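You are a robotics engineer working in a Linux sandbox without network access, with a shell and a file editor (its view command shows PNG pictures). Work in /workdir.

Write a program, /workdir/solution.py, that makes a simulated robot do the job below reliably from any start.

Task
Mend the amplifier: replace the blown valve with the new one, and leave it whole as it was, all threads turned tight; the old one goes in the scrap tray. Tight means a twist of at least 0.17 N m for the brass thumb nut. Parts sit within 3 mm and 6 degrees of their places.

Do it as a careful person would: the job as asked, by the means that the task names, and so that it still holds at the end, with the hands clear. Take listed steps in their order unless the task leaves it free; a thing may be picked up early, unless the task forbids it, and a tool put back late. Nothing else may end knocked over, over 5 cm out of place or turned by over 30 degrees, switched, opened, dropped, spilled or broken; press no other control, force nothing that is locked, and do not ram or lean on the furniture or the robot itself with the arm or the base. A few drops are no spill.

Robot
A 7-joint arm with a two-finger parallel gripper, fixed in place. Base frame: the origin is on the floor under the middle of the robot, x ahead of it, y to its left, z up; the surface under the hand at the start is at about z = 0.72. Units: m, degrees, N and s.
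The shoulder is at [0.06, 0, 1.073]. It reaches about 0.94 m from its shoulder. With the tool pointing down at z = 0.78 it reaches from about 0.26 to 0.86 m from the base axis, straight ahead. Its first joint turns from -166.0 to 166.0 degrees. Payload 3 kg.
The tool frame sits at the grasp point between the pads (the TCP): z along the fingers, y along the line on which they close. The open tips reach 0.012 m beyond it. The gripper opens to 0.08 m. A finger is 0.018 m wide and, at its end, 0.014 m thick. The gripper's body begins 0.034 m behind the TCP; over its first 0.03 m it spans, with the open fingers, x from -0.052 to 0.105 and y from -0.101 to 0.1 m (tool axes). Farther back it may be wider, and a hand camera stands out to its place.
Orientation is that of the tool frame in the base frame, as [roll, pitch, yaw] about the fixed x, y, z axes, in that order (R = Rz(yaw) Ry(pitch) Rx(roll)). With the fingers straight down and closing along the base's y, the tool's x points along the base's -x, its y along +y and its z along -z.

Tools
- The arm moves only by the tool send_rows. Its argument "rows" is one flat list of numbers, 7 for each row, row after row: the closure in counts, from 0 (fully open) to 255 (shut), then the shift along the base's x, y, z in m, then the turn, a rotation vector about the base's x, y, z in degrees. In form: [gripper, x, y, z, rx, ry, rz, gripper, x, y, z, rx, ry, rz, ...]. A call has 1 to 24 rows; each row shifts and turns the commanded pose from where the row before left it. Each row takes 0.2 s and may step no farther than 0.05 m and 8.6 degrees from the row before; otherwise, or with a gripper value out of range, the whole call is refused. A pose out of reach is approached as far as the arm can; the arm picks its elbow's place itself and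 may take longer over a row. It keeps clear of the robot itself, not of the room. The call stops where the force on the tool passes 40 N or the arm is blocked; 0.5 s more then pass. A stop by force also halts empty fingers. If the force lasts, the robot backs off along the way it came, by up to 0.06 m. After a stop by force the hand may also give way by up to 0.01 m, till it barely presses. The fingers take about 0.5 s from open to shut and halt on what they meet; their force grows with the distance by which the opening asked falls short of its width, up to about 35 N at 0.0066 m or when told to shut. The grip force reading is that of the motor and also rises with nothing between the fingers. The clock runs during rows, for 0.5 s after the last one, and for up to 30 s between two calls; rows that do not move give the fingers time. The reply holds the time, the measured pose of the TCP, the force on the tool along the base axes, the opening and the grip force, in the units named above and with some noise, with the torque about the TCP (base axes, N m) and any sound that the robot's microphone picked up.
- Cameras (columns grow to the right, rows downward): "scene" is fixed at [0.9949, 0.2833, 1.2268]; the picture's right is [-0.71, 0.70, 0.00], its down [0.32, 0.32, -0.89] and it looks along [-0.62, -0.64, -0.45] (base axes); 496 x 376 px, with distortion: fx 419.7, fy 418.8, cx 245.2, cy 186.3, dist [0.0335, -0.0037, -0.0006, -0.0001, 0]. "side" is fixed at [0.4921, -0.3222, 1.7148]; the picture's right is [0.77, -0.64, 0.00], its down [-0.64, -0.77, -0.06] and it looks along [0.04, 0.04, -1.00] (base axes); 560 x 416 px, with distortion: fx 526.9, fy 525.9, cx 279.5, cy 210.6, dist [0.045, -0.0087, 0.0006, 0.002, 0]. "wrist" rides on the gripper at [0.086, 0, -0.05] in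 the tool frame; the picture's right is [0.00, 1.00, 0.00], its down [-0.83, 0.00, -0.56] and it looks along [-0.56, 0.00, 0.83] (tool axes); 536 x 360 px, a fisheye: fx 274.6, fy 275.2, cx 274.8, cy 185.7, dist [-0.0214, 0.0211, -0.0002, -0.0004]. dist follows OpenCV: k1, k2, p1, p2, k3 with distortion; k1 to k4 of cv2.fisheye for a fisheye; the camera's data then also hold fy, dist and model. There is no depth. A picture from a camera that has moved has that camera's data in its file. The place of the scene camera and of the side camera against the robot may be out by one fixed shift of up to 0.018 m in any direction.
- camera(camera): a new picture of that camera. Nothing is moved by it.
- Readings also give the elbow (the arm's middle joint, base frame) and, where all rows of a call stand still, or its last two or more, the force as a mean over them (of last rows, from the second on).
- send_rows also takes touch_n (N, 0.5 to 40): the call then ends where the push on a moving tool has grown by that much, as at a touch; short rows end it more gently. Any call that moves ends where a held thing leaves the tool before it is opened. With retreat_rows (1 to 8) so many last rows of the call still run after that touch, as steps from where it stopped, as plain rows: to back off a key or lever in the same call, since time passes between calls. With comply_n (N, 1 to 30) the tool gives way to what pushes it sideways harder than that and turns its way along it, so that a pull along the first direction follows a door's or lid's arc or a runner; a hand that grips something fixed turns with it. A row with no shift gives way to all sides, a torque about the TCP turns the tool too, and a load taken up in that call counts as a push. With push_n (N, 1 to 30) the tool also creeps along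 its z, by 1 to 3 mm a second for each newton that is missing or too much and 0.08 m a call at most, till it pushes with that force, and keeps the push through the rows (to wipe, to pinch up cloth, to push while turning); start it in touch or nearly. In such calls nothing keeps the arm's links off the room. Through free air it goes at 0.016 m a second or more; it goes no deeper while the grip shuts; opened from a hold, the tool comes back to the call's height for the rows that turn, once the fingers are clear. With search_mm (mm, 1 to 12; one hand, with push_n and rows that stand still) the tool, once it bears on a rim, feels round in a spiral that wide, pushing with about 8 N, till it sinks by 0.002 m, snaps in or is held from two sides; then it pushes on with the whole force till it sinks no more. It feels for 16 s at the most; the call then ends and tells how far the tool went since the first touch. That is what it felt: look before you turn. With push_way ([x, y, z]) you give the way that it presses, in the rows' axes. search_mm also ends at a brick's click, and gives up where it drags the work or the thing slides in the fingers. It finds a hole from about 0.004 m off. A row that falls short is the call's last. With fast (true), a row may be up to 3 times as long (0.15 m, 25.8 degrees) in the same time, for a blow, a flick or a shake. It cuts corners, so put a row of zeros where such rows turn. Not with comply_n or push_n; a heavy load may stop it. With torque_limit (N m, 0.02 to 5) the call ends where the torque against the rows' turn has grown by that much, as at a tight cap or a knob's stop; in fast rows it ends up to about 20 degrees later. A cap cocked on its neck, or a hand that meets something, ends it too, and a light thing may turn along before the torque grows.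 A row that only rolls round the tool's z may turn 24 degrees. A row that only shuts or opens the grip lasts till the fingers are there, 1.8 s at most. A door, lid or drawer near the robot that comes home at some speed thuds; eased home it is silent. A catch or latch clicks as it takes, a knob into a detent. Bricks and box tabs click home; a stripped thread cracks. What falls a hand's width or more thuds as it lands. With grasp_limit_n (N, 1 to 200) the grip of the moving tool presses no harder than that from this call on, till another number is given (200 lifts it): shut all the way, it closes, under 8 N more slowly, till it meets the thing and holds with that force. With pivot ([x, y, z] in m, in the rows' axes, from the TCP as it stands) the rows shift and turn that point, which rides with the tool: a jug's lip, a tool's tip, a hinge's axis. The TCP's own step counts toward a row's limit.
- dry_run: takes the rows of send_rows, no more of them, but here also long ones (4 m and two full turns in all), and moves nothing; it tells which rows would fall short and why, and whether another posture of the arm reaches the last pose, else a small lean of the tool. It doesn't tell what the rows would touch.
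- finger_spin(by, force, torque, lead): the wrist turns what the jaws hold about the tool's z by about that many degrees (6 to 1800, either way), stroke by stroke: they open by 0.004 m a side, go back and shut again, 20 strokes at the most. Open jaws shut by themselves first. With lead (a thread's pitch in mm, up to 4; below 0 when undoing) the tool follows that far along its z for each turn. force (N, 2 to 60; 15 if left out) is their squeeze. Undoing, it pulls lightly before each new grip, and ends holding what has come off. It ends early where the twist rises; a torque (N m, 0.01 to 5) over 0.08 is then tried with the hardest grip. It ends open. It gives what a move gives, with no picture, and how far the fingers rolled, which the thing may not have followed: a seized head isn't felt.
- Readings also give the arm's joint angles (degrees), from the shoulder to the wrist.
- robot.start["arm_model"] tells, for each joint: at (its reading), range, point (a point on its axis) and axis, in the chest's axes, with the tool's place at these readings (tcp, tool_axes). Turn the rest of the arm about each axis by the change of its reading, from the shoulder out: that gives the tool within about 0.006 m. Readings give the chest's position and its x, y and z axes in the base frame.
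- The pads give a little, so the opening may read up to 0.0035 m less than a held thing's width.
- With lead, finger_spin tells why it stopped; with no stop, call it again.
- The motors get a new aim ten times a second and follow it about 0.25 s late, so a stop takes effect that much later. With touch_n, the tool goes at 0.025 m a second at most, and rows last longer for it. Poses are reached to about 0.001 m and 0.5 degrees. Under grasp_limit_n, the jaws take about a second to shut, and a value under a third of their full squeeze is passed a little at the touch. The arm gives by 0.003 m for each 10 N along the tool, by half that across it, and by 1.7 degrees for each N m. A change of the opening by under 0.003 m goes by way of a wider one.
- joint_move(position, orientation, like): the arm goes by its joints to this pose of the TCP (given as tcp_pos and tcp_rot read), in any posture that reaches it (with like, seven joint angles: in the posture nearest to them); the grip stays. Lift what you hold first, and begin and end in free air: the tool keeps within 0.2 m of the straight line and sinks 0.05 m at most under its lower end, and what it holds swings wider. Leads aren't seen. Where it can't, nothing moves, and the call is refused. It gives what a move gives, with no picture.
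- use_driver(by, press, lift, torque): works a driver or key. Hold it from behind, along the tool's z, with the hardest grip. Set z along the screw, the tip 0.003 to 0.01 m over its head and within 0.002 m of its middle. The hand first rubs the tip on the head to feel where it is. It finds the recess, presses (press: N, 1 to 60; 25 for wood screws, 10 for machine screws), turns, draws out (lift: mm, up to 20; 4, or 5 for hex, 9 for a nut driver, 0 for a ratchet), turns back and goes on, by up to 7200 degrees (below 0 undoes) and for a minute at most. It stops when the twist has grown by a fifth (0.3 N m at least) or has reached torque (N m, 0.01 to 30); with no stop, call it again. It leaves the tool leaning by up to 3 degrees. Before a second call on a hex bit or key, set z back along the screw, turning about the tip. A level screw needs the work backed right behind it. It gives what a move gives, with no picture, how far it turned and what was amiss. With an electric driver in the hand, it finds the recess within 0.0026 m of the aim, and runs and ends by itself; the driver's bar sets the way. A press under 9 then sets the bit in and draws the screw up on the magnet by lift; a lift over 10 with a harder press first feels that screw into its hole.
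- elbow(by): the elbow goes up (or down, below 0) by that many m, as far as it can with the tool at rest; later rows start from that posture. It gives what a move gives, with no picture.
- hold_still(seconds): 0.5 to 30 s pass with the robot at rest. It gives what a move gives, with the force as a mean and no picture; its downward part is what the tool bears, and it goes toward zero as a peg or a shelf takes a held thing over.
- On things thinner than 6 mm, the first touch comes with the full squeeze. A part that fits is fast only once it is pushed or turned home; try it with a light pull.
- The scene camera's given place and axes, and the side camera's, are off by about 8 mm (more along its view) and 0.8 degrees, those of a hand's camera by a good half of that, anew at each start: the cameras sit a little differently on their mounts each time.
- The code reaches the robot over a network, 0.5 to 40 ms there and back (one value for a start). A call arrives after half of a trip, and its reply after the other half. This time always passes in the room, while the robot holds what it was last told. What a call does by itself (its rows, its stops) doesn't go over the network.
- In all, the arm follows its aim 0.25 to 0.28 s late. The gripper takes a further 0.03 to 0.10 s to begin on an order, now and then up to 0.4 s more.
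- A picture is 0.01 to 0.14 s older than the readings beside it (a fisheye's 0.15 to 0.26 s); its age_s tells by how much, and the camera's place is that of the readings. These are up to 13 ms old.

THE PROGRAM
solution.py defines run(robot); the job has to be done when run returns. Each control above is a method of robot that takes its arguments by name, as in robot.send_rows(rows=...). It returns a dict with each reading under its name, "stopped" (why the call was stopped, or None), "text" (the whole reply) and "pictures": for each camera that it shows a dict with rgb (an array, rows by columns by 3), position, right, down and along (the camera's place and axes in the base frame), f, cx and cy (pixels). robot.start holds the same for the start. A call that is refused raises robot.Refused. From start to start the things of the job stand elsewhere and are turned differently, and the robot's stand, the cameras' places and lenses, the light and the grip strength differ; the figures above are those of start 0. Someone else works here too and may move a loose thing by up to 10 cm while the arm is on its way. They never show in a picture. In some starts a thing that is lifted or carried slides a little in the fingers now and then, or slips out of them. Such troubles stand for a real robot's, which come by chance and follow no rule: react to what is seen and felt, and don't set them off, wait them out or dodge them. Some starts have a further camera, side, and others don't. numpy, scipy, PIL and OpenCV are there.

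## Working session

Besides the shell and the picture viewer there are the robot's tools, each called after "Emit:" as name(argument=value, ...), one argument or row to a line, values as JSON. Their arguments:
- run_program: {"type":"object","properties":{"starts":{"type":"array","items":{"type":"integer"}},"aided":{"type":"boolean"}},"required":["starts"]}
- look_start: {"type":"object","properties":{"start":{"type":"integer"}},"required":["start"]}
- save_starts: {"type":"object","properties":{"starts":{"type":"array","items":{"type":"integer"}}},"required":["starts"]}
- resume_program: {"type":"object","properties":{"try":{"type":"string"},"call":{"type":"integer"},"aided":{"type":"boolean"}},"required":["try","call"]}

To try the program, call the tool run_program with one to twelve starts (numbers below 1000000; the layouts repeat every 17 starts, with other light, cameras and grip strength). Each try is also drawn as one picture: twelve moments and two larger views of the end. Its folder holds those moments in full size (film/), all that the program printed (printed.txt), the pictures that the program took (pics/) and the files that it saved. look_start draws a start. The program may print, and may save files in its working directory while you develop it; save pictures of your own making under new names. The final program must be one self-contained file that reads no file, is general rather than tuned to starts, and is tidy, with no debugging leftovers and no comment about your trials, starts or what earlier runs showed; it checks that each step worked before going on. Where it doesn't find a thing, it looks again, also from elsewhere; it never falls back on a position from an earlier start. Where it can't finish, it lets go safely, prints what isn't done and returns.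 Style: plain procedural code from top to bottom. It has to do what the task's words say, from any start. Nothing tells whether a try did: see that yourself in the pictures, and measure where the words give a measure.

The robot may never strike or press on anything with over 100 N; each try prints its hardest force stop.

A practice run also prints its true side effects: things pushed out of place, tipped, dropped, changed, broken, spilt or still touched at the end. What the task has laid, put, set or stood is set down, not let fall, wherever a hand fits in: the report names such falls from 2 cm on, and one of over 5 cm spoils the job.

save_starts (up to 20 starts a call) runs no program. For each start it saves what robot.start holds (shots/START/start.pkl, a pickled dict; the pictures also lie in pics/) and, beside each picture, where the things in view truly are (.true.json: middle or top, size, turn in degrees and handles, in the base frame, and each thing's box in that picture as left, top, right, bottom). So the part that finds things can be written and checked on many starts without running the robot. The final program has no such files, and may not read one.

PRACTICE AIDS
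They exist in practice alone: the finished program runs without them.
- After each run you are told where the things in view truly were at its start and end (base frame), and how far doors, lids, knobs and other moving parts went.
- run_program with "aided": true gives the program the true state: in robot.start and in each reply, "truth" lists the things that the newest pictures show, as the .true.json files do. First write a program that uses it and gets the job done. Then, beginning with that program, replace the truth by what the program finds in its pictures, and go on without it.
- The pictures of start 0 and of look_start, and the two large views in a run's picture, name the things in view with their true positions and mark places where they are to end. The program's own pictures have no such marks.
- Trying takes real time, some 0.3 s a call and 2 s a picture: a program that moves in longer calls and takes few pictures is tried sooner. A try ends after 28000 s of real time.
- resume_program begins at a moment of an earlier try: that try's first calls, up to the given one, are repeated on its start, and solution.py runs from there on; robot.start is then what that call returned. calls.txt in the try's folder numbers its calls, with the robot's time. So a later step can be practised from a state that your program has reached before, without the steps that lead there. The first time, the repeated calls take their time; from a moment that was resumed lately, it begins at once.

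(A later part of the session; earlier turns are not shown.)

Emit:
run_program(
  starts=[4,5,6,11,12,13,14,26],
  aided=true,
)

```text
start 4: the program ran to its end; ended at 932 s after 614 calls; force stops 0; side effects: va blown was dropped, not set down; picture: runs/048_start4/film.png
truly, at the start (base frame, m): practice amplifier middle [0.684, 0.334, 0.775], turned -86.0 degrees; valve cage middle [0.654, 0.332, 0.812], turned -86.0 degrees; tall output valve middle [0.654, 0.328, 0.807], turned -86.0 degrees; tall output valve middle [0.657, 0.288, 0.807], turned -86.0 degrees; new valve middle [0.486, 0.496, 0.756], turned -24.0 degrees; valve shield middle [0.651, 0.376, 0.799], turned -86.0 degrees; brass thumb nut middle [0.647, 0.438, 0.777], turned -86.0 degrees; brass thumb nut middle [0.661, 0.227, 0.777], turned -86.0 degrees; blown valve middle [0.651, 0.376, 0.797], turned -86.0 degrees; scrap tray top [0.851, 0.13, 0.724], turned -67.0 degrees
truly, at the end (base frame, m): practice amplifier middle [0.683, 0.334, 0.775], turned -86.0 degrees; valve cage middle [0.445, 0.32, 0.764], turned -132.0 degrees; tall output valve middle [0.654, 0.328, 0.807], turned -86.0 degrees; tall output valve middle [0.656, 0.288, 0.807], turned -86.0 degrees; new valve middle [0.691, 0.416, 0.779], turned -173.0 degrees; valve shield middle [0.625, 0.063, 0.735], turned -87.0 degrees; brass thumb nut middle [0.544, 0.223, 0.727], turned -54.0 degrees; brass thumb nut middle [0.564, 0.143, 0.727], turned 86.0 degrees; blown valve middle [0.595, 0.37, 0.731], turned 9.0 degrees; scrap tray top [0.851, 0.13, 0.724], turned -67.0 degrees; spare valve holder middle [0.456, 0.524, 0.733], turned -68.0 degrees; boom microphone middle [0.955, 0.361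, 1.007], turned 135.0 degrees; pedal leaflet middle [0.936, 0.554, 0.853], turned -45.0 degrees; scrap tray middle [0.851, 0.13, 0.734], turned -67.0 degrees

start 5: the program ran to its end; ended at 725 s after 489 calls; force stops 0; side effects: va shield on the floor; picture: runs/048_start5/film.png
truly, at the start (base frame, m): practice amplifier middle [0.134, -0.497, 0.775], turned -115.0 degrees; valve cage middle [0.107, -0.484, 0.812], turned -115.0 degrees; tall output valve middle [0.105, -0.488, 0.807], turned -115.0 degrees; tall output valve middle [0.089, -0.524, 0.807], turned -115.0 degrees; new valve middle [0.339, -0.613, 0.748], turned -21.0 degrees; valve shield middle [0.126, -0.444, 0.799], turned -115.0 degrees; brass thumb nut middle [0.152, -0.388, 0.777], turned -115.0 degrees; brass thumb nut middle [0.062, -0.58, 0.777], turned -115.0 degrees; blown valve middle [0.126, -0.444, 0.797], turned -115.0 degrees; scrap tray top [0.293, -0.715, 0.724], turned -59.0 degrees; spare valve holder middle [0.424, -0.342, 0.733], turned -128.0 degrees
truly, at the end (base frame, m): practice amplifier middle [0.133, -0.496, 0.775], turned -115.0 degrees; valve cage middle [-0.085, -0.633, 0.764], turned -25.0 degrees; tall output valve middle [0.105, -0.487, 0.807], turned -115.0 degrees; tall output valve middle [0.088, -0.523, 0.807], turned -115.0 degrees; new valve middle [0.148, -0.473, 0.779], turned -122.0 degrees; valve shield middle [0.045, -0.517, 0.015], turned -91.0 degrees; brass thumb nut middle [-0.024, -0.455, 0.727], turned -16.0 degrees; brass thumb nut middle [-0.065, -0.533, 0.727], turned -167.0 degrees; blown valve middle [0.139, -0.509, 0.779], turned -74.0 degrees; scrap tray top [0.293, -0.715, 0.724], turned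 -59.0 degrees; scrap tray middle [0.293, -0.715, 0.734], turned -59.0 degrees; spare valve holder middle [0.424, -0.342, 0.733], turned -128.0 degrees; boom microphone middle [0.255, -0.849, 1.007], turned 45.0 degrees

start 6: the program ran to its end; ended at 1141 s after 755 calls; force stops 0; side effects: va blown was dropped, not set down; picture: runs/048_start6/film.png
truly, at the start (base frame, m): practice amplifier middle [0.667, 0.267, 0.775], turned -46.0 degrees; valve cage middle [0.646, 0.246, 0.812], turned -46.0 degrees; tall output valve middle [0.649, 0.243, 0.807], turned -46.0 degrees; tall output valve middle [0.677, 0.215, 0.807], turned -46.0 degrees; new valve middle [0.535, 0.415, 0.748], turned 79.0 degrees; valve shield middle [0.615, 0.278, 0.799], turned -46.0 degrees; brass thumb nut middle [0.572, 0.322, 0.777], turned -46.0 degrees; brass thumb nut middle [0.72, 0.17, 0.777], turned -46.0 degrees; blown valve middle [0.615, 0.278, 0.797], turned -46.0 degrees; scrap tray top [0.871, 0.094, 0.724], turned -43.0 degrees
truly, at the end (base frame, m): practice amplifier middle [0.667, 0.267, 0.775], turned -46.0 degrees; valve cage middle [0.514, 0.053, 0.764], turned -44.0 degrees; tall output valve middle [0.648, 0.243, 0.807], turned -46.0 degrees; tall output valve middle [0.676, 0.214, 0.807], turned -46.0 degrees; new valve middle [0.398, 0.337, 0.731], turned -62.0 degrees; valve shield middle [0.36, 0.131, 0.735], turned -133.0 degrees; brass thumb nut middle [0.556, 0.155, 0.727], turned 27.0 degrees; brass thumb nut middle [0.617, 0.095, 0.727], turned 168.0 degrees; blown valve middle [0.669, 0.279, 0.779], turned 133.0 degrees; scrap tray top [0.871, 0.094, 0.724], turned -43.0 degrees; spare valve holder middle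 [0.468, 0.468, 0.733], turned -35.0 degrees
Trouble: the fingers met something beside the blown valve.
Trouble: the fingers met something beside the blown valve.
Trouble: the fingers met something beside the blown valve.

start 11: the program ran to its end; ended at 850 s after 689 calls; force stops 0; side effects: none; picture: runs/048_start11/film.png
truly, at the start (base frame, m): practice amplifier middle [0.546, 0.374, 0.775], turned -105.0 degrees; valve cage middle [0.517, 0.382, 0.812], turned -105.0 degrees; tall output valve middle [0.516, 0.378, 0.807], turned -105.0 degrees; tall output valve middle [0.505, 0.339, 0.807], turned -105.0 degrees; new valve middle [0.375, 0.462, 0.748], turned -67.0 degrees; valve shield middle [0.528, 0.424, 0.799], turned -105.0 degrees; brass thumb nut middle [0.545, 0.484, 0.777], turned -105.0 degrees; brass thumb nut middle [0.489, 0.28, 0.777], turned -105.0 degrees; scrap tray top [0.823, 0.276, 0.724], turned -104.0 degrees
truly, at the end (base frame, m): practice amplifier middle [0.545, 0.374, 0.775], turned -105.0 degrees; valve cage middle [0.167, 0.571, 0.764], turned -105.0 degrees; tall output valve middle [0.515, 0.378, 0.807], turned -105.0 degrees; tall output valve middle [0.505, 0.339, 0.807], turned -105.0 degrees; new valve middle [0.462, 0.423, 0.731], turned -173.0 degrees; valve shield middle [0.606, 0.071, 0.751], turned -55.0 degrees; brass thumb nut middle [0.486, 0.17, 0.727], turned -178.0 degrees; brass thumb nut middle [0.567, 0.153, 0.727], turned -39.0 degrees; blown valve middle [0.565, 0.419, 0.779], turned 163.0 degrees; scrap tray top [0.823, 0.276, 0.724], turned -104.0 degrees; spare valve holder middle [0.467, 0.581, 0.733], turned -61.0 degrees; scrap tray middle [0.823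, 0.276, 0.734], turned -104.0 degrees; boom microphone middle [0.919, 0.396, 1.007], turned 135.0 degrees; pedal leaflet middle [0.901, 0.59, 0.853], turned -45.0 degrees
Trouble: the fingers did not close on the shield.
Trouble: the fingers met something beside the blown valve.
Trouble: the fingers met something beside the blown valve.
Trouble: the fingers met something beside the blown valve.

start 12: the program ran to its end; ended at 803 s after 528 calls; force stops 1, the hardest at 44 N; side effects: none; picture: runs/048_start12/film.png
truly, at the start (base frame, m): practice amplifier middle [0.541, 0.412, 0.775], turned 3.0 degrees; valve cage middle [0.542, 0.382, 0.812], turned 3.0 degrees; tall output valve middle [0.546, 0.382, 0.807], turned 3.0 degrees; tall output valve middle [0.586, 0.384, 0.807], turned 3.0 degrees; new valve middle [0.279, 0.6, 0.748], turned 119.0 degrees; valve shield middle [0.498, 0.379, 0.799], turned 3.0 degrees; brass thumb nut middle [0.436, 0.376, 0.777], turned 3.0 degrees; brass thumb nut middle [0.648, 0.387, 0.777], turned 3.0 degrees; scrap tray top [0.75, 0.22, 0.724], turned -71.0 degrees
truly, at the end (base frame, m): practice amplifier middle [0.54, 0.411, 0.775], turned 3.0 degrees; valve cage middle [0.532, 0.132, 0.764], turned 3.0 degrees; tall output valve middle [0.546, 0.381, 0.807], turned 3.0 degrees; tall output valve middle [0.586, 0.383, 0.807], turned 3.0 degrees; new valve middle [0.493, 0.402, 0.783], turned -23.0 degrees; valve shield middle [0.434, 0.42, 0.783], turned 75.0 degrees; brass thumb nut middle [0.513, 0.253, 0.727], turned 60.0 degrees; brass thumb nut middle [0.333, 0.374, 0.727], turned 0.0 degrees; blown valve middle [0.51, 0.424, 0.779], turned -87.0 degrees; scrap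 tray top [0.751, 0.221, 0.724], turned -71.0 degrees; spare valve holder middle [0.35, 0.556, 0.733], turned -48.0 degrees; scrap tray middle [0.751, 0.221, 0.734], turned -71.0 degrees; boom microphone middle [0.849, 0.396, 1.007], turned 135.0 degrees; pedal leaflet middle [0.83, 0.59, 0.853], turned -45.0 degrees
Trouble: the fingers met something beside the shield.
Trouble: the fingers met something beside the shield.
Trouble: the hand is held up.

start 13: the program ran to its end; ended at 733 s after 508 calls; force stops 0; side effects: none; picture: runs/048_start13/film.png
truly, at the start (base frame, m): practice amplifier middle [0.689, 0.447, 0.775], turned -59.0 degrees; valve cage middle [0.663, 0.432, 0.812], turned -59.0 degrees; tall output valve middle [0.666, 0.429, 0.807], turned -59.0 degrees; tall output valve middle [0.686, 0.394, 0.807], turned -59.0 degrees; new valve middle [0.509, 0.607, 0.756], turned -16.0 degrees; valve shield middle [0.641, 0.47, 0.799], turned -59.0 degrees; brass thumb nut middle [0.61, 0.523, 0.777], turned -59.0 degrees; brass thumb nut middle [0.717, 0.341, 0.777], turned -59.0 degrees; blown valve middle [0.641, 0.47, 0.797], turned -59.0 degrees; scrap tray top [0.812, 0.237, 0.724], turned -40.0 degrees
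truly, at the end (base frame, m): practice amplifier middle [0.689, 0.447, 0.775], turned -59.0 degrees; valve cage middle [0.412, 0.322, 0.764], turned 120.0 degrees; tall output valve middle [0.665, 0.428, 0.807], turned -59.0 degrees; tall output valve middle [0.686, 0.394, 0.807], turned -59.0 degrees; new valve middle [0.679, 0.467, 0.779], turned -153.0 degrees; valve shield middle [0.644, 0.738, 0.735], turned 80.0 degrees; brass thumb nut middle [0.513, 0.362, 0.727], turned 41.0 degrees; brass thumb nut middle [0.554, 0.281, 0.727], turned 90.0 degrees; blown valve middle [0.653, 0.519, 0.779], turned -5.0 degrees; scrap tray top [0.812, 0.237, 0.724], turned -40.0 degrees; spare valve holder middle [0.503, 0.568, 0.733], turned -30.0 degrees; scrap tray middle [0.812, 0.237, 0.734], turned -40.0 degrees; pedal leaflet middle [0.971, 0.59, 0.853], turned -45.0 degrees; boom microphone middle [0.99, 0.396, 1.007], turned 135.0 degrees; pickup leaflet middle [0.671, 0.89, 0.853], turned -45.0 degrees
Trouble: the fingers met something beside the blown valve.
Trouble: the fingers met something beside the blown valve.
Trouble: the fingers met something beside the blown valve.

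start 14: the program ran to its end; ended at 835 s after 562 calls; force stops 0; side effects: va blown was dropped, not set down; picture: runs/048_start14/film.png
truly, at the start (base frame, m): practice amplifier middle [0.299, 0.626, 0.775], turned 2.0 degrees; valve cage middle [0.3, 0.596, 0.812], turned 2.0 degrees; tall output valve middle [0.304, 0.596, 0.807], turned 2.0 degrees; tall output valve middle [0.344, 0.597, 0.807], turned 2.0 degrees; new valve middle [0.055, 0.732, 0.748], turned -70.0 degrees; valve shield middle [0.256, 0.595, 0.799], turned 2.0 degrees; brass thumb nut middle [0.194, 0.593, 0.777], turned 2.0 degrees; brass thumb nut middle [0.406, 0.599, 0.777], turned 2.0 degrees; blown valve middle [0.256, 0.595, 0.797], turned 2.0 degrees; scrap tray top [0.534, 0.616, 0.724], turned 7.0 degrees; spare valve holder middle [0.101, 0.598, 0.733], turned -2.0 degrees
truly, at the end (base frame, m): practice amplifier middle [0.299, 0.626, 0.775], turned 2.0 degrees; valve cage middle [0.35, 0.366, 0.764], turned 1.0 degrees; tall output valve middle [0.304, 0.596, 0.807], turned 2.0 degrees; tall output valve middle [0.344, 0.597, 0.807], turned 2.0 degrees; new valve middle [0.246, 0.638, 0.779], turned -90.0 degrees; valve shield middle [0.09, 0.466, 0.735], turned -9.0 degrees; brass thumb nut middle [0.291, 0.464, 0.727], turned 160.0 degrees; brass thumb nut middle [0.189, 0.466, 0.727], turned -119.0 degrees; blown valve middle [0.294, 0.645, 0.779], turned -113.0 degrees; scrap tray top [0.534, 0.616, 0.724], turned 7.0 degrees; spare valve holder middle [0.101, 0.598, 0.733], turned -2.0 degrees; scrap tray middle [0.534, 0.616, 0.734], turned 7.0 degrees; boom microphone middle [0.52, 0.83, 1.007], turned 180.0 degrees; pedal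 leaflet middle [0.37, 0.954, 0.853], turned 0.0 degrees

start 26: the program ran to its end; ended at 543 s after 370 calls; force stops 0; side effects: va blown was dropped, not set down; picture: runs/048_start26/film.png
truly, at the start (base frame, m): practice amplifier middle [0.618, -0.224, 0.775], turned -100.0 degrees; valve cage middle [0.589, -0.219, 0.812], turned -100.0 degrees; tall output valve middle [0.588, -0.223, 0.807], turned -100.0 degrees; tall output valve middle [0.581, -0.263, 0.807], turned -100.0 degrees; new valve middle [0.423, -0.04, 0.748], turned -165.0 degrees; valve shield middle [0.596, -0.176, 0.799], turned -100.0 degrees; brass thumb nut middle [0.607, -0.115, 0.777], turned -100.0 degrees; brass thumb nut middle [0.57, -0.324, 0.777], turned -100.0 degrees; blown valve middle [0.596, -0.176, 0.797], turned -100.0 degrees; scrap tray top [0.574, -0.462, 0.724], turned -107.0 degrees
truly, at the end (base frame, m): practice amplifier middle [0.618, -0.224, 0.775], turned -100.0 degrees; valve cage middle [0.358, -0.469, 0.764], turned -55.0 degrees; tall output valve middle [0.588, -0.223, 0.807], turned -100.0 degrees; tall output valve middle [0.581, -0.262, 0.807], turned -100.0 degrees; new valve middle [0.177, -0.044, 0.057], turned 90.0 degrees; valve shield middle [0.629, -0.182, 0.783], turned -163.0 degrees; brass thumb nut middle [0.439, -0.27, 0.727], turned 99.0 degrees; brass thumb nut middle [0.379, -0.33, 0.727], turned -156.0 degrees; blown valve middle [0.613, -0.227, 0.779], turned -166.0 degrees; scrap tray top [0.574, -0.462, 0.724], turned -107.0 degrees; boom microphone middle [0.78, -0.37, 1.007], turned 90.0 degrees; spare valve holder middle [0.598, 0.113, 0.733], turned -69.0 degrees; pedal leaflet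 middle [0.904, -0.22, 0.853], turned -90.0 degrees; scrap tray middle [0.574, -0.462, 0.734], turned -107.0 degrees
```

```bash
cd /workdir; for s in 4 5 6 11 12 13 14 26; do echo "#$s"; grep "^##\|^!!\|Error" runs/048_start$s/log.txt | sed 's/## drop //; s/## got .* \(0\.[0-9]*\)/->\1/; s/^!!.*: the //; s/ t[0-9]* c[0-9]* \[[^]]* \([0-9.]*\) *\].*/ z\1/; s/ valve//; s/fingers met something beside the [a-z]*/MET/' | tr '\n' ' ' | sed 's/ \(shield\|blown\|new\) \([0-9]\)/\n\1 \2/g' | cut -c1-150; echo; done
```

```text
#4
shield 19 x12 y-152 z15 tilt 90 rel 151 A turn -105 lean 30 off 0 rise 20 open 80 gap 7.2 ->0.0659
shield 23 x-72 y25 z79 tilt 180 rel 159 A turn 120 lean 0 off 0 rise 49 open 41 gap 8.8 ->0.0298
shield 27 x-95 y39 z79 tilt 180 rel 166 A turn 80 lean 0 off 0 rise 49 open 41 gap 10.9 ->0.0301
shield 31 x-80 y3 z79 tilt 180 rel 169 A turn -20 lean 0 off 0 rise 49 open 41 gap 11.7 ->0.0297
shield 35 x-2 y-73 z15 tilt 90 rel 122 A turn 0 lean 0 off 16 rise 20 open 41 gap 4.1 ->0.0293
shield 39 x4 y39 z63 tilt 90 rel 179 B turn -90 lean 0 off 0 rise 20 open 79 gap -0.9 ->0.0609
shield 43 x-113 y40 z63 tilt 90 rel 178 A turn -180 lean 10 off 8 rise 20 open 41 gap 5.0 ->0.0294
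blown 49 x-57 y34 z59 tilt 90 rel 178 A turn -75 lean -10 off 0 rise 17 open 74 gap 3.2 ->0.0546
blown 53 x-51 y31 z59 tilt 90 rel 3 B turn 90 lean 0 off 0 rise 17 open 71 gap 1.5 ->0.0555
blown 57 x-40 y-128 z11 tilt 90 rel 163 A turn 90 lean 30 off 0 rise 20 open 71 gap 3.7 ->0.0553
blown 61 x-6 y-117 z11 tilt 90 rel 87 A turn -15 lean 30 off 16 rise 17 open 47 gap 4.2 ->0.0234
blown 65 x-42 y-55 z11 tilt 90 rel 5 None
new 70 x52 y40 z76 tilt 0 rel 106 A turn 0 lean 0 off 0 rise 44 open 32 gap 7.0 ->0.0212
new 74 x-81 y44 z59 tilt 90 rel 3 None 

#5
shield 19 x3 y-84 z15 tilt 90 rel 93 A turn 0 lean 0 off 0 rise 20 open 41 gap 17.5 ->0.0291
shield 23 x56 y-40 z-705 tilt 90 rel 114 None
blown 29 x-106 y22 z59 tilt 90 rel 175 A turn -180 lean -10 off 16 rise 17 open 33 gap 4.1 ->0.0209
blown 33 x-87 y40 z59 tilt 90 rel 22 A turn 15 lean -10 off 16 rise 17 open 47 gap 3.2 ->0.0224
blown 37 x-73 y-160 z11 tilt 90 rel 53 A turn -180 lean 0 off 0 rise 17 open 33 gap 48.7 ->0.0208
blown 41 x-39 y32 z59 tilt 90 rel 160 None
new 46 x-71 y-6 z76 tilt 0 rel 39 A turn 170 lean 0 off 0 rise 44 open 32 gap 16.9 ->0.021
new 50 x-43 y-84 z11 tilt 90 rel 92 A turn -180 lean 0 off 0 rise 17 open 33 gap 14.5 ->0.0211
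new 54 x-76 y21 z59 tilt 90 rel 17 A turn -165 lean -10 off 16 rise 17 open 47 gap 4.1 ->0.0212
new 58 x-27 y35 z59 tilt 90 rel 83 None 

#6
shield 19 x-44 y0 z80 tilt 0 rel 60 A turn 120 lean 0 off 0 rise 49 open 41 gap 9.5 ->0.0296
shield 23 x-39 y33 z79 tilt 0 rel 173 A turn 110 lean 0 off 0 rise 49 open 41 gap 12.3 ->0.03
shield 27 x-30 y-71 z15 tilt 90 rel 90 A turn -180 lean 0 off 0 rise 20 open 41 gap 6.0 ->0.0296
shield 31 x-43 y28 z63 tilt 90 rel 172 B turn -75 lean 0 off 0 rise 20 open 80 gap 0.5 ->0.066
shield 35 x-12 y-177 z15 tilt 90 rel 158 A turn -180 lean 30 off 16 rise 20 open 41 gap 4.2 ->0.0292
shield 39 x-58 y39 z63 tilt 90 rel 1 A turn 90 lean 0 off 0 rise 20 open 79 gap 4.6 ->0.0527
shield 43 x22 y-79 z15 tilt 90 rel 136 A turn 0 lean 0 off 16 rise 23 open 41 gap 2.5 ->0.0294
blown 49 x-68 y-7 z76 tilt 0 rel 129 A turn -120 lean 0 off 0 rise 44 open 32 gap 17.0 ->0.0213
blown 53 x22 y-86 z11 tilt 90 rel 55 A turn 0 lean -10 off 0 rise 17 open 33 gap 4.9 ->0.0206
blown 57 x-85 y39 z59 tilt 90 rel 18 A turn -165 lean -10 off 16 rise 17 open 47 gap 3.3 ->0.0226
blown 61 x-12 y40 z59 tilt 90 rel 89 B turn -180 lean 0 off 0 rise 17 open 33 gap -1.5 MET z0.7878
blown 61 x-12 y40 z59 tilt 90 rel 89 B turn -180 lean 0 off 0 rise 17 open 33 gap -1.5 MET z0.7876
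blown 61 x-12 y40 z59 tilt 90 rel 89 B turn -180 lean 0 off 0 rise 17 open 33 gap -1.5 MET z0.7877
new 69 x-43 y29 z67 tilt 60 rel 63 B turn 165 lean -10 off 16 rise 20 open 47 gap -0.9 ->0.0217
new 73 x-103 y52 z59 tilt 90 rel 139 A turn -90 lean -20 off 0 rise 17 open 71 gap 3.1 ->0.0554
new 77 x82 y-98 z11 tilt 90 rel 15 A turn -90 lean 10 off 0 rise 17 open 71 gap 4.4 ->0.0555
new 81 x-66 y15 z59 tilt 90 rel 41 A turn 165 lean -20 off 16 rise 17 open 47 gap 2.6 ->0.0209
new 85 x-57 y-61 z11 tilt 90 rel 139 A turn 165 lean -10 off 16 rise 17 open 47 gap 3.0 ->0.0229
new 89 x-158 y-79 z11 tilt 90 rel 119 A turn -180 lean 0 off 0 rise 17 open 33 gap 6.5 ->0.021 

#11
shield 19 x-45 y1 z80 tilt 0 rel 59 A turn 70 lean 0 off 0 rise 49 open 41 gap 9.4 ->0.0299
shield 23 x-41 y31 z79 tilt 0 rel 171 A turn 110 lean 0 off 0 rise 49 open 41 gap 12.6 ->0.0299
shield 27 x-5 y43 z82 tilt 30 rel 152 A turn 120 lean 0 off 4 rise 49 open 41 gap 3.1 ->0.0294
shield 31 x-78 y-131 z15 tilt 90 rel 42 A turn -180 lean 10 off 16 rise 20 open 41 gap 5.1 ->0.0293
shield 35 x-78 y29 z63 tilt 90 rel 9 A turn 90 lean 0 off 0 rise 20 open 79 gap 3.2 ->0.0515
shield 39 x-42 y25 z167 tilt 157 rel 162 A turn 170 lean 0 off 0 rise 49 open 41 gap 60.6 fingers did not close on the shield z0.9046
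shield 39 x-61 y26 z79 tilt 180 rel 137 A turn 140 lean 0 off 0 rise 49 open 41 gap 8.7 ->0.0298
shield 44 x-79 y2 z79 tilt 180 rel 140 A turn 40 lean 0 off 0 rise 49 open 41 gap 12.2 ->0.0295
blown 50 x-78 y-129 z11 tilt 90 rel 115 A turn 0 lean 0 off 0 rise 17 open 33 gap 12.7 ->0.0207
blown 54 x-48 y24 z59 tilt 90 rel 180 B turn -90 lean -10 off 0 rise 17 open 71 gap -1.0 MET z0.7942
blown 54 x-48 y24 z59 tilt 90 rel 180 B turn -90 lean -10 off 0 rise 17 open 71 gap -1.0 MET z0.7944
blown 54 x-48 y24 z59 tilt 90 rel 180 B turn -90 lean -10 off 0 rise 17 open 71 gap -1.0 MET z0.7946
new 62 x-100 y-83 z11 tilt 90 rel 91 A turn -180 lean 45 off 0 rise 17 open 33 gap 4.0 ->0.021
new 66 x-27 y-63 z11 tilt 90 rel 22 None 

#12
shield 19 x125 y-204 z15 tilt 90 rel 70 A turn 0 lean 0 off 8 rise 20 open 41 gap 2.9 ->0.0293
shield 23 x-96 y41 z63 tilt 90 rel 164 B turn -165 lean -10 off 16 rise 20 open 56 gap -0.9 MET z0.7957
shield 23 x-96 y41 z63 tilt 90 rel 164 B turn -165 lean -10 off 16 rise 20 open 56 gap -0.9 MET z0.7956
shield 23 x-96 y41 z63 tilt 90 rel 164 B turn -165 lean -10 off 16 rise 20 open 56 gap -0.9 force on the tool passed its limit at 44 N']
blown 32 x-39 y36 z59 tilt 90 rel 149 B turn -15 lean -10 off 0 rise 17 open 47 gap -0.2 ->0.021
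blown 36 x-252 y-168 z11 tilt 90 rel 120 A turn 0 lean 0 off 0 rise 17 open 33 gap 54.5 ->0.0208
blown 40 x-43 y39 z59 tilt 90 rel 10 None
new 45 x-108 y-28 z59 tilt 90 rel 16 A turn 0 lean 0 off 8 rise 17 open 33 gap 5.5 ->0.0206
new 49 x-40 y5 z75 tilt 90 rel 167 A turn 0 lean 0 off 0 rise 20 open 33 gap 2.6 ->0.0207
new 53 x-76 y1 z59 tilt 90 rel 45 B turn 0 lean 0 off 8 rise 17 open 33 gap 2.2 ->0.0212
new 57 x-27 y23 z62 tilt 81 rel 13 B turn -90 lean 0 off 0 rise 17 open 71 gap -1.4 ->0.0543
new 61 x-48 y23 z63 tilt 105 rel 64 None 

#13
shield 19 x-44 y0 z80 tilt 0 rel 58 A turn 170 lean 0 off 0 rise 49 open 41 gap 9.4 ->0.0297
shield 23 x-42 y33 z79 tilt 0 rel 170 A turn 110 lean 0 off 0 rise 49 open 41 gap 11.6 ->0.0299
shield 27 x-28 y-32 z79 tilt 0 rel 96 A turn 170 lean 0 off 0 rise 49 open 41 gap 11.0 ->0.0296
shield 31 x-13 y26 z79 tilt 0 rel 69 A turn 20 lean 0 off 0 rise 49 open 41 gap 5.5 ->0.0297
shield 35 x-69 y-77 z15 tilt 90 rel 93 A turn -180 lean 0 off 0 rise 20 open 41 gap 12.1 ->0.0291
shield 39 x-272 y140 z15 tilt 90 rel 49 None
blown 45 x-92 y19 z59 tilt 90 rel 143 B turn 165 lean -30 off 8 rise 17 open 47 gap -2.0 MET z0.7991
blown 45 x-92 y19 z59 tilt 90 rel 143 B turn 165 lean -30 off 8 rise 17 open 47 gap -2.0 MET z0.7975
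blown 45 x-92 y19 z59 tilt 90 rel 143 B turn 165 lean -30 off 8 rise 17 open 47 gap -2.0 MET z0.7988
new 53 x-67 y-35 z59 tilt 90 rel 68 A turn 0 lean 0 off 0 rise 17 open 33 gap 5.5 ->0.0206
new 57 x-92 y-10 z59 tilt 90 rel 69 A turn 0 lean 0 off 16 rise 17 open 33 gap 5.5 ->0.0213
new 61 x-22 y31 z59 tilt 90 rel 176 None 

#14
shield 19 x-44 y-0 z80 tilt 0 rel 61 A turn 160 lean 0 off 0 rise 49 open 41 gap 9.5 ->0.03
shield 23 x-40 y32 z79 tilt 0 rel 173 A turn 110 lean 0 off 0 rise 49 open 41 gap 11.9 ->0.0298
shield 27 x-30 y-27 z79 tilt 0 rel 89 A turn -180 lean 0 off 0 rise 49 open 41 gap 5.9 ->0.0302
shield 31 x-29 y41 z79 tilt 0 rel 42 A turn -100 lean 0 off 0 rise 49 open 41 gap 4.2 ->0.0302
shield 35 x7 y-73 z15 tilt 90 rel 114 A turn 0 lean 0 off 8 rise 20 open 41 gap 2.8 ->0.0293
shield 39 x-62 y28 z79 tilt 0 rel 170 A turn 100 lean 0 off 0 rise 49 open 41 gap 8.6 ->0.0301
shield 43 x-70 y-82 z15 tilt 90 rel 80 A turn 0 lean 0 off 0 rise 20 open 41 gap 17.5 ->0.0293
blown 49 x-36 y-97 z11 tilt 90 rel 151 A turn -15 lean -10 off 0 rise 17 open 47 gap 3.6 ->0.0208
blown 53 x-90 y-135 z11 tilt 90 rel 90 A turn 0 lean 0 off 16 rise 17 open 33 gap 4.3 ->0.021
blown 57 x-81 y28 z59 tilt 90 rel 117 B turn 0 lean -10 off 8 rise 17 open 33 gap 1.4 ->0.021
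blown 61 x-5 y47 z59 tilt 90 rel 154 None
new 66 x-52 y44 z59 tilt 90 rel 178 None 

#26
shield 19 x-47 y-185 z15 tilt 90 rel 92 A turn -180 lean -30 off 0 rise 20 open 41 gap 5.5 ->0.0296
shield 23 x-39 y39 z63 tilt 90 rel 8 None
blown 29 x-60 y-61 z11 tilt 90 rel 18 A turn 75 lean -10 off 0 rise 17 open 74 gap 8.0 ->0.0549
blown 33 x3 y26 z59 tilt 90 rel 24 None
new 38 x-55 y-121 z11 tilt 90 rel 73 A turn -180 lean 0 off 0 rise 17 open 33 gap 30.7 ->0.0205 ## lost new 
```

```bash
cd /workdir && ls && wc -l src/*.py dev/*.py && cat dev/build.sh
```

```text
dev
pics
runs
shots
solution.py
src
start0
tmp
    80 src/a_head.py
   349 src/b_motion.py
   119 src/c_camera.py
   247 src/d_fit.py
   185 src/e_find.py
   298 src/f_handle.py
   220 src/g_steps.py
    45 dev/cam.py
    15 dev/data.py
   101 dev/dbg.py
    17 dev/e1.py
    40 dev/e10.py
    28 dev/e11.py
    28 dev/e12.py
    21 dev/e13.py
    22 dev/e14.py
    27 dev/e15.py
    24 dev/e16.py
    14 dev/e17.py
    42 dev/e18.py
    23 dev/e19.py
    13 dev/e2.py
    47 dev/e20.py
    28 dev/e21.py
    27 dev/e22.py
    13 dev/e23.py
    30 dev/e24.py
    25 dev/e3.py
    20 dev/e4.py
    21 dev/e5.py
    28 dev/e6.py
    19 dev/e7.py
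    50 dev/e8.py
    32 dev/e9.py
    33 dev/geo.py
     8 dev/lay.py
    55 dev/lib0.py
    15 dev/mont.py
    19 dev/plan_map.py
    26 dev/x1.py
    55 dev/x10.py
    26 dev/x2.py
     9 dev/x3.py
    13 dev/x4.py
    11 dev/x5.py
    43 dev/x6.py
    26 dev/x7.py
    26 dev/x8.py
    33 dev/x9.py
  2696 total
#!/bin/bash
cd /workdir; if [ "$1" = final ]; then cat src/*.py > solution.py; else cat src/*.py dev/dbg.py "$@" > solution.py; fi; python3 -c "import ast;ast.parse(open('solution.py').read())" && python3 -m pyflakes solution.py 2>/dev/null | head
```

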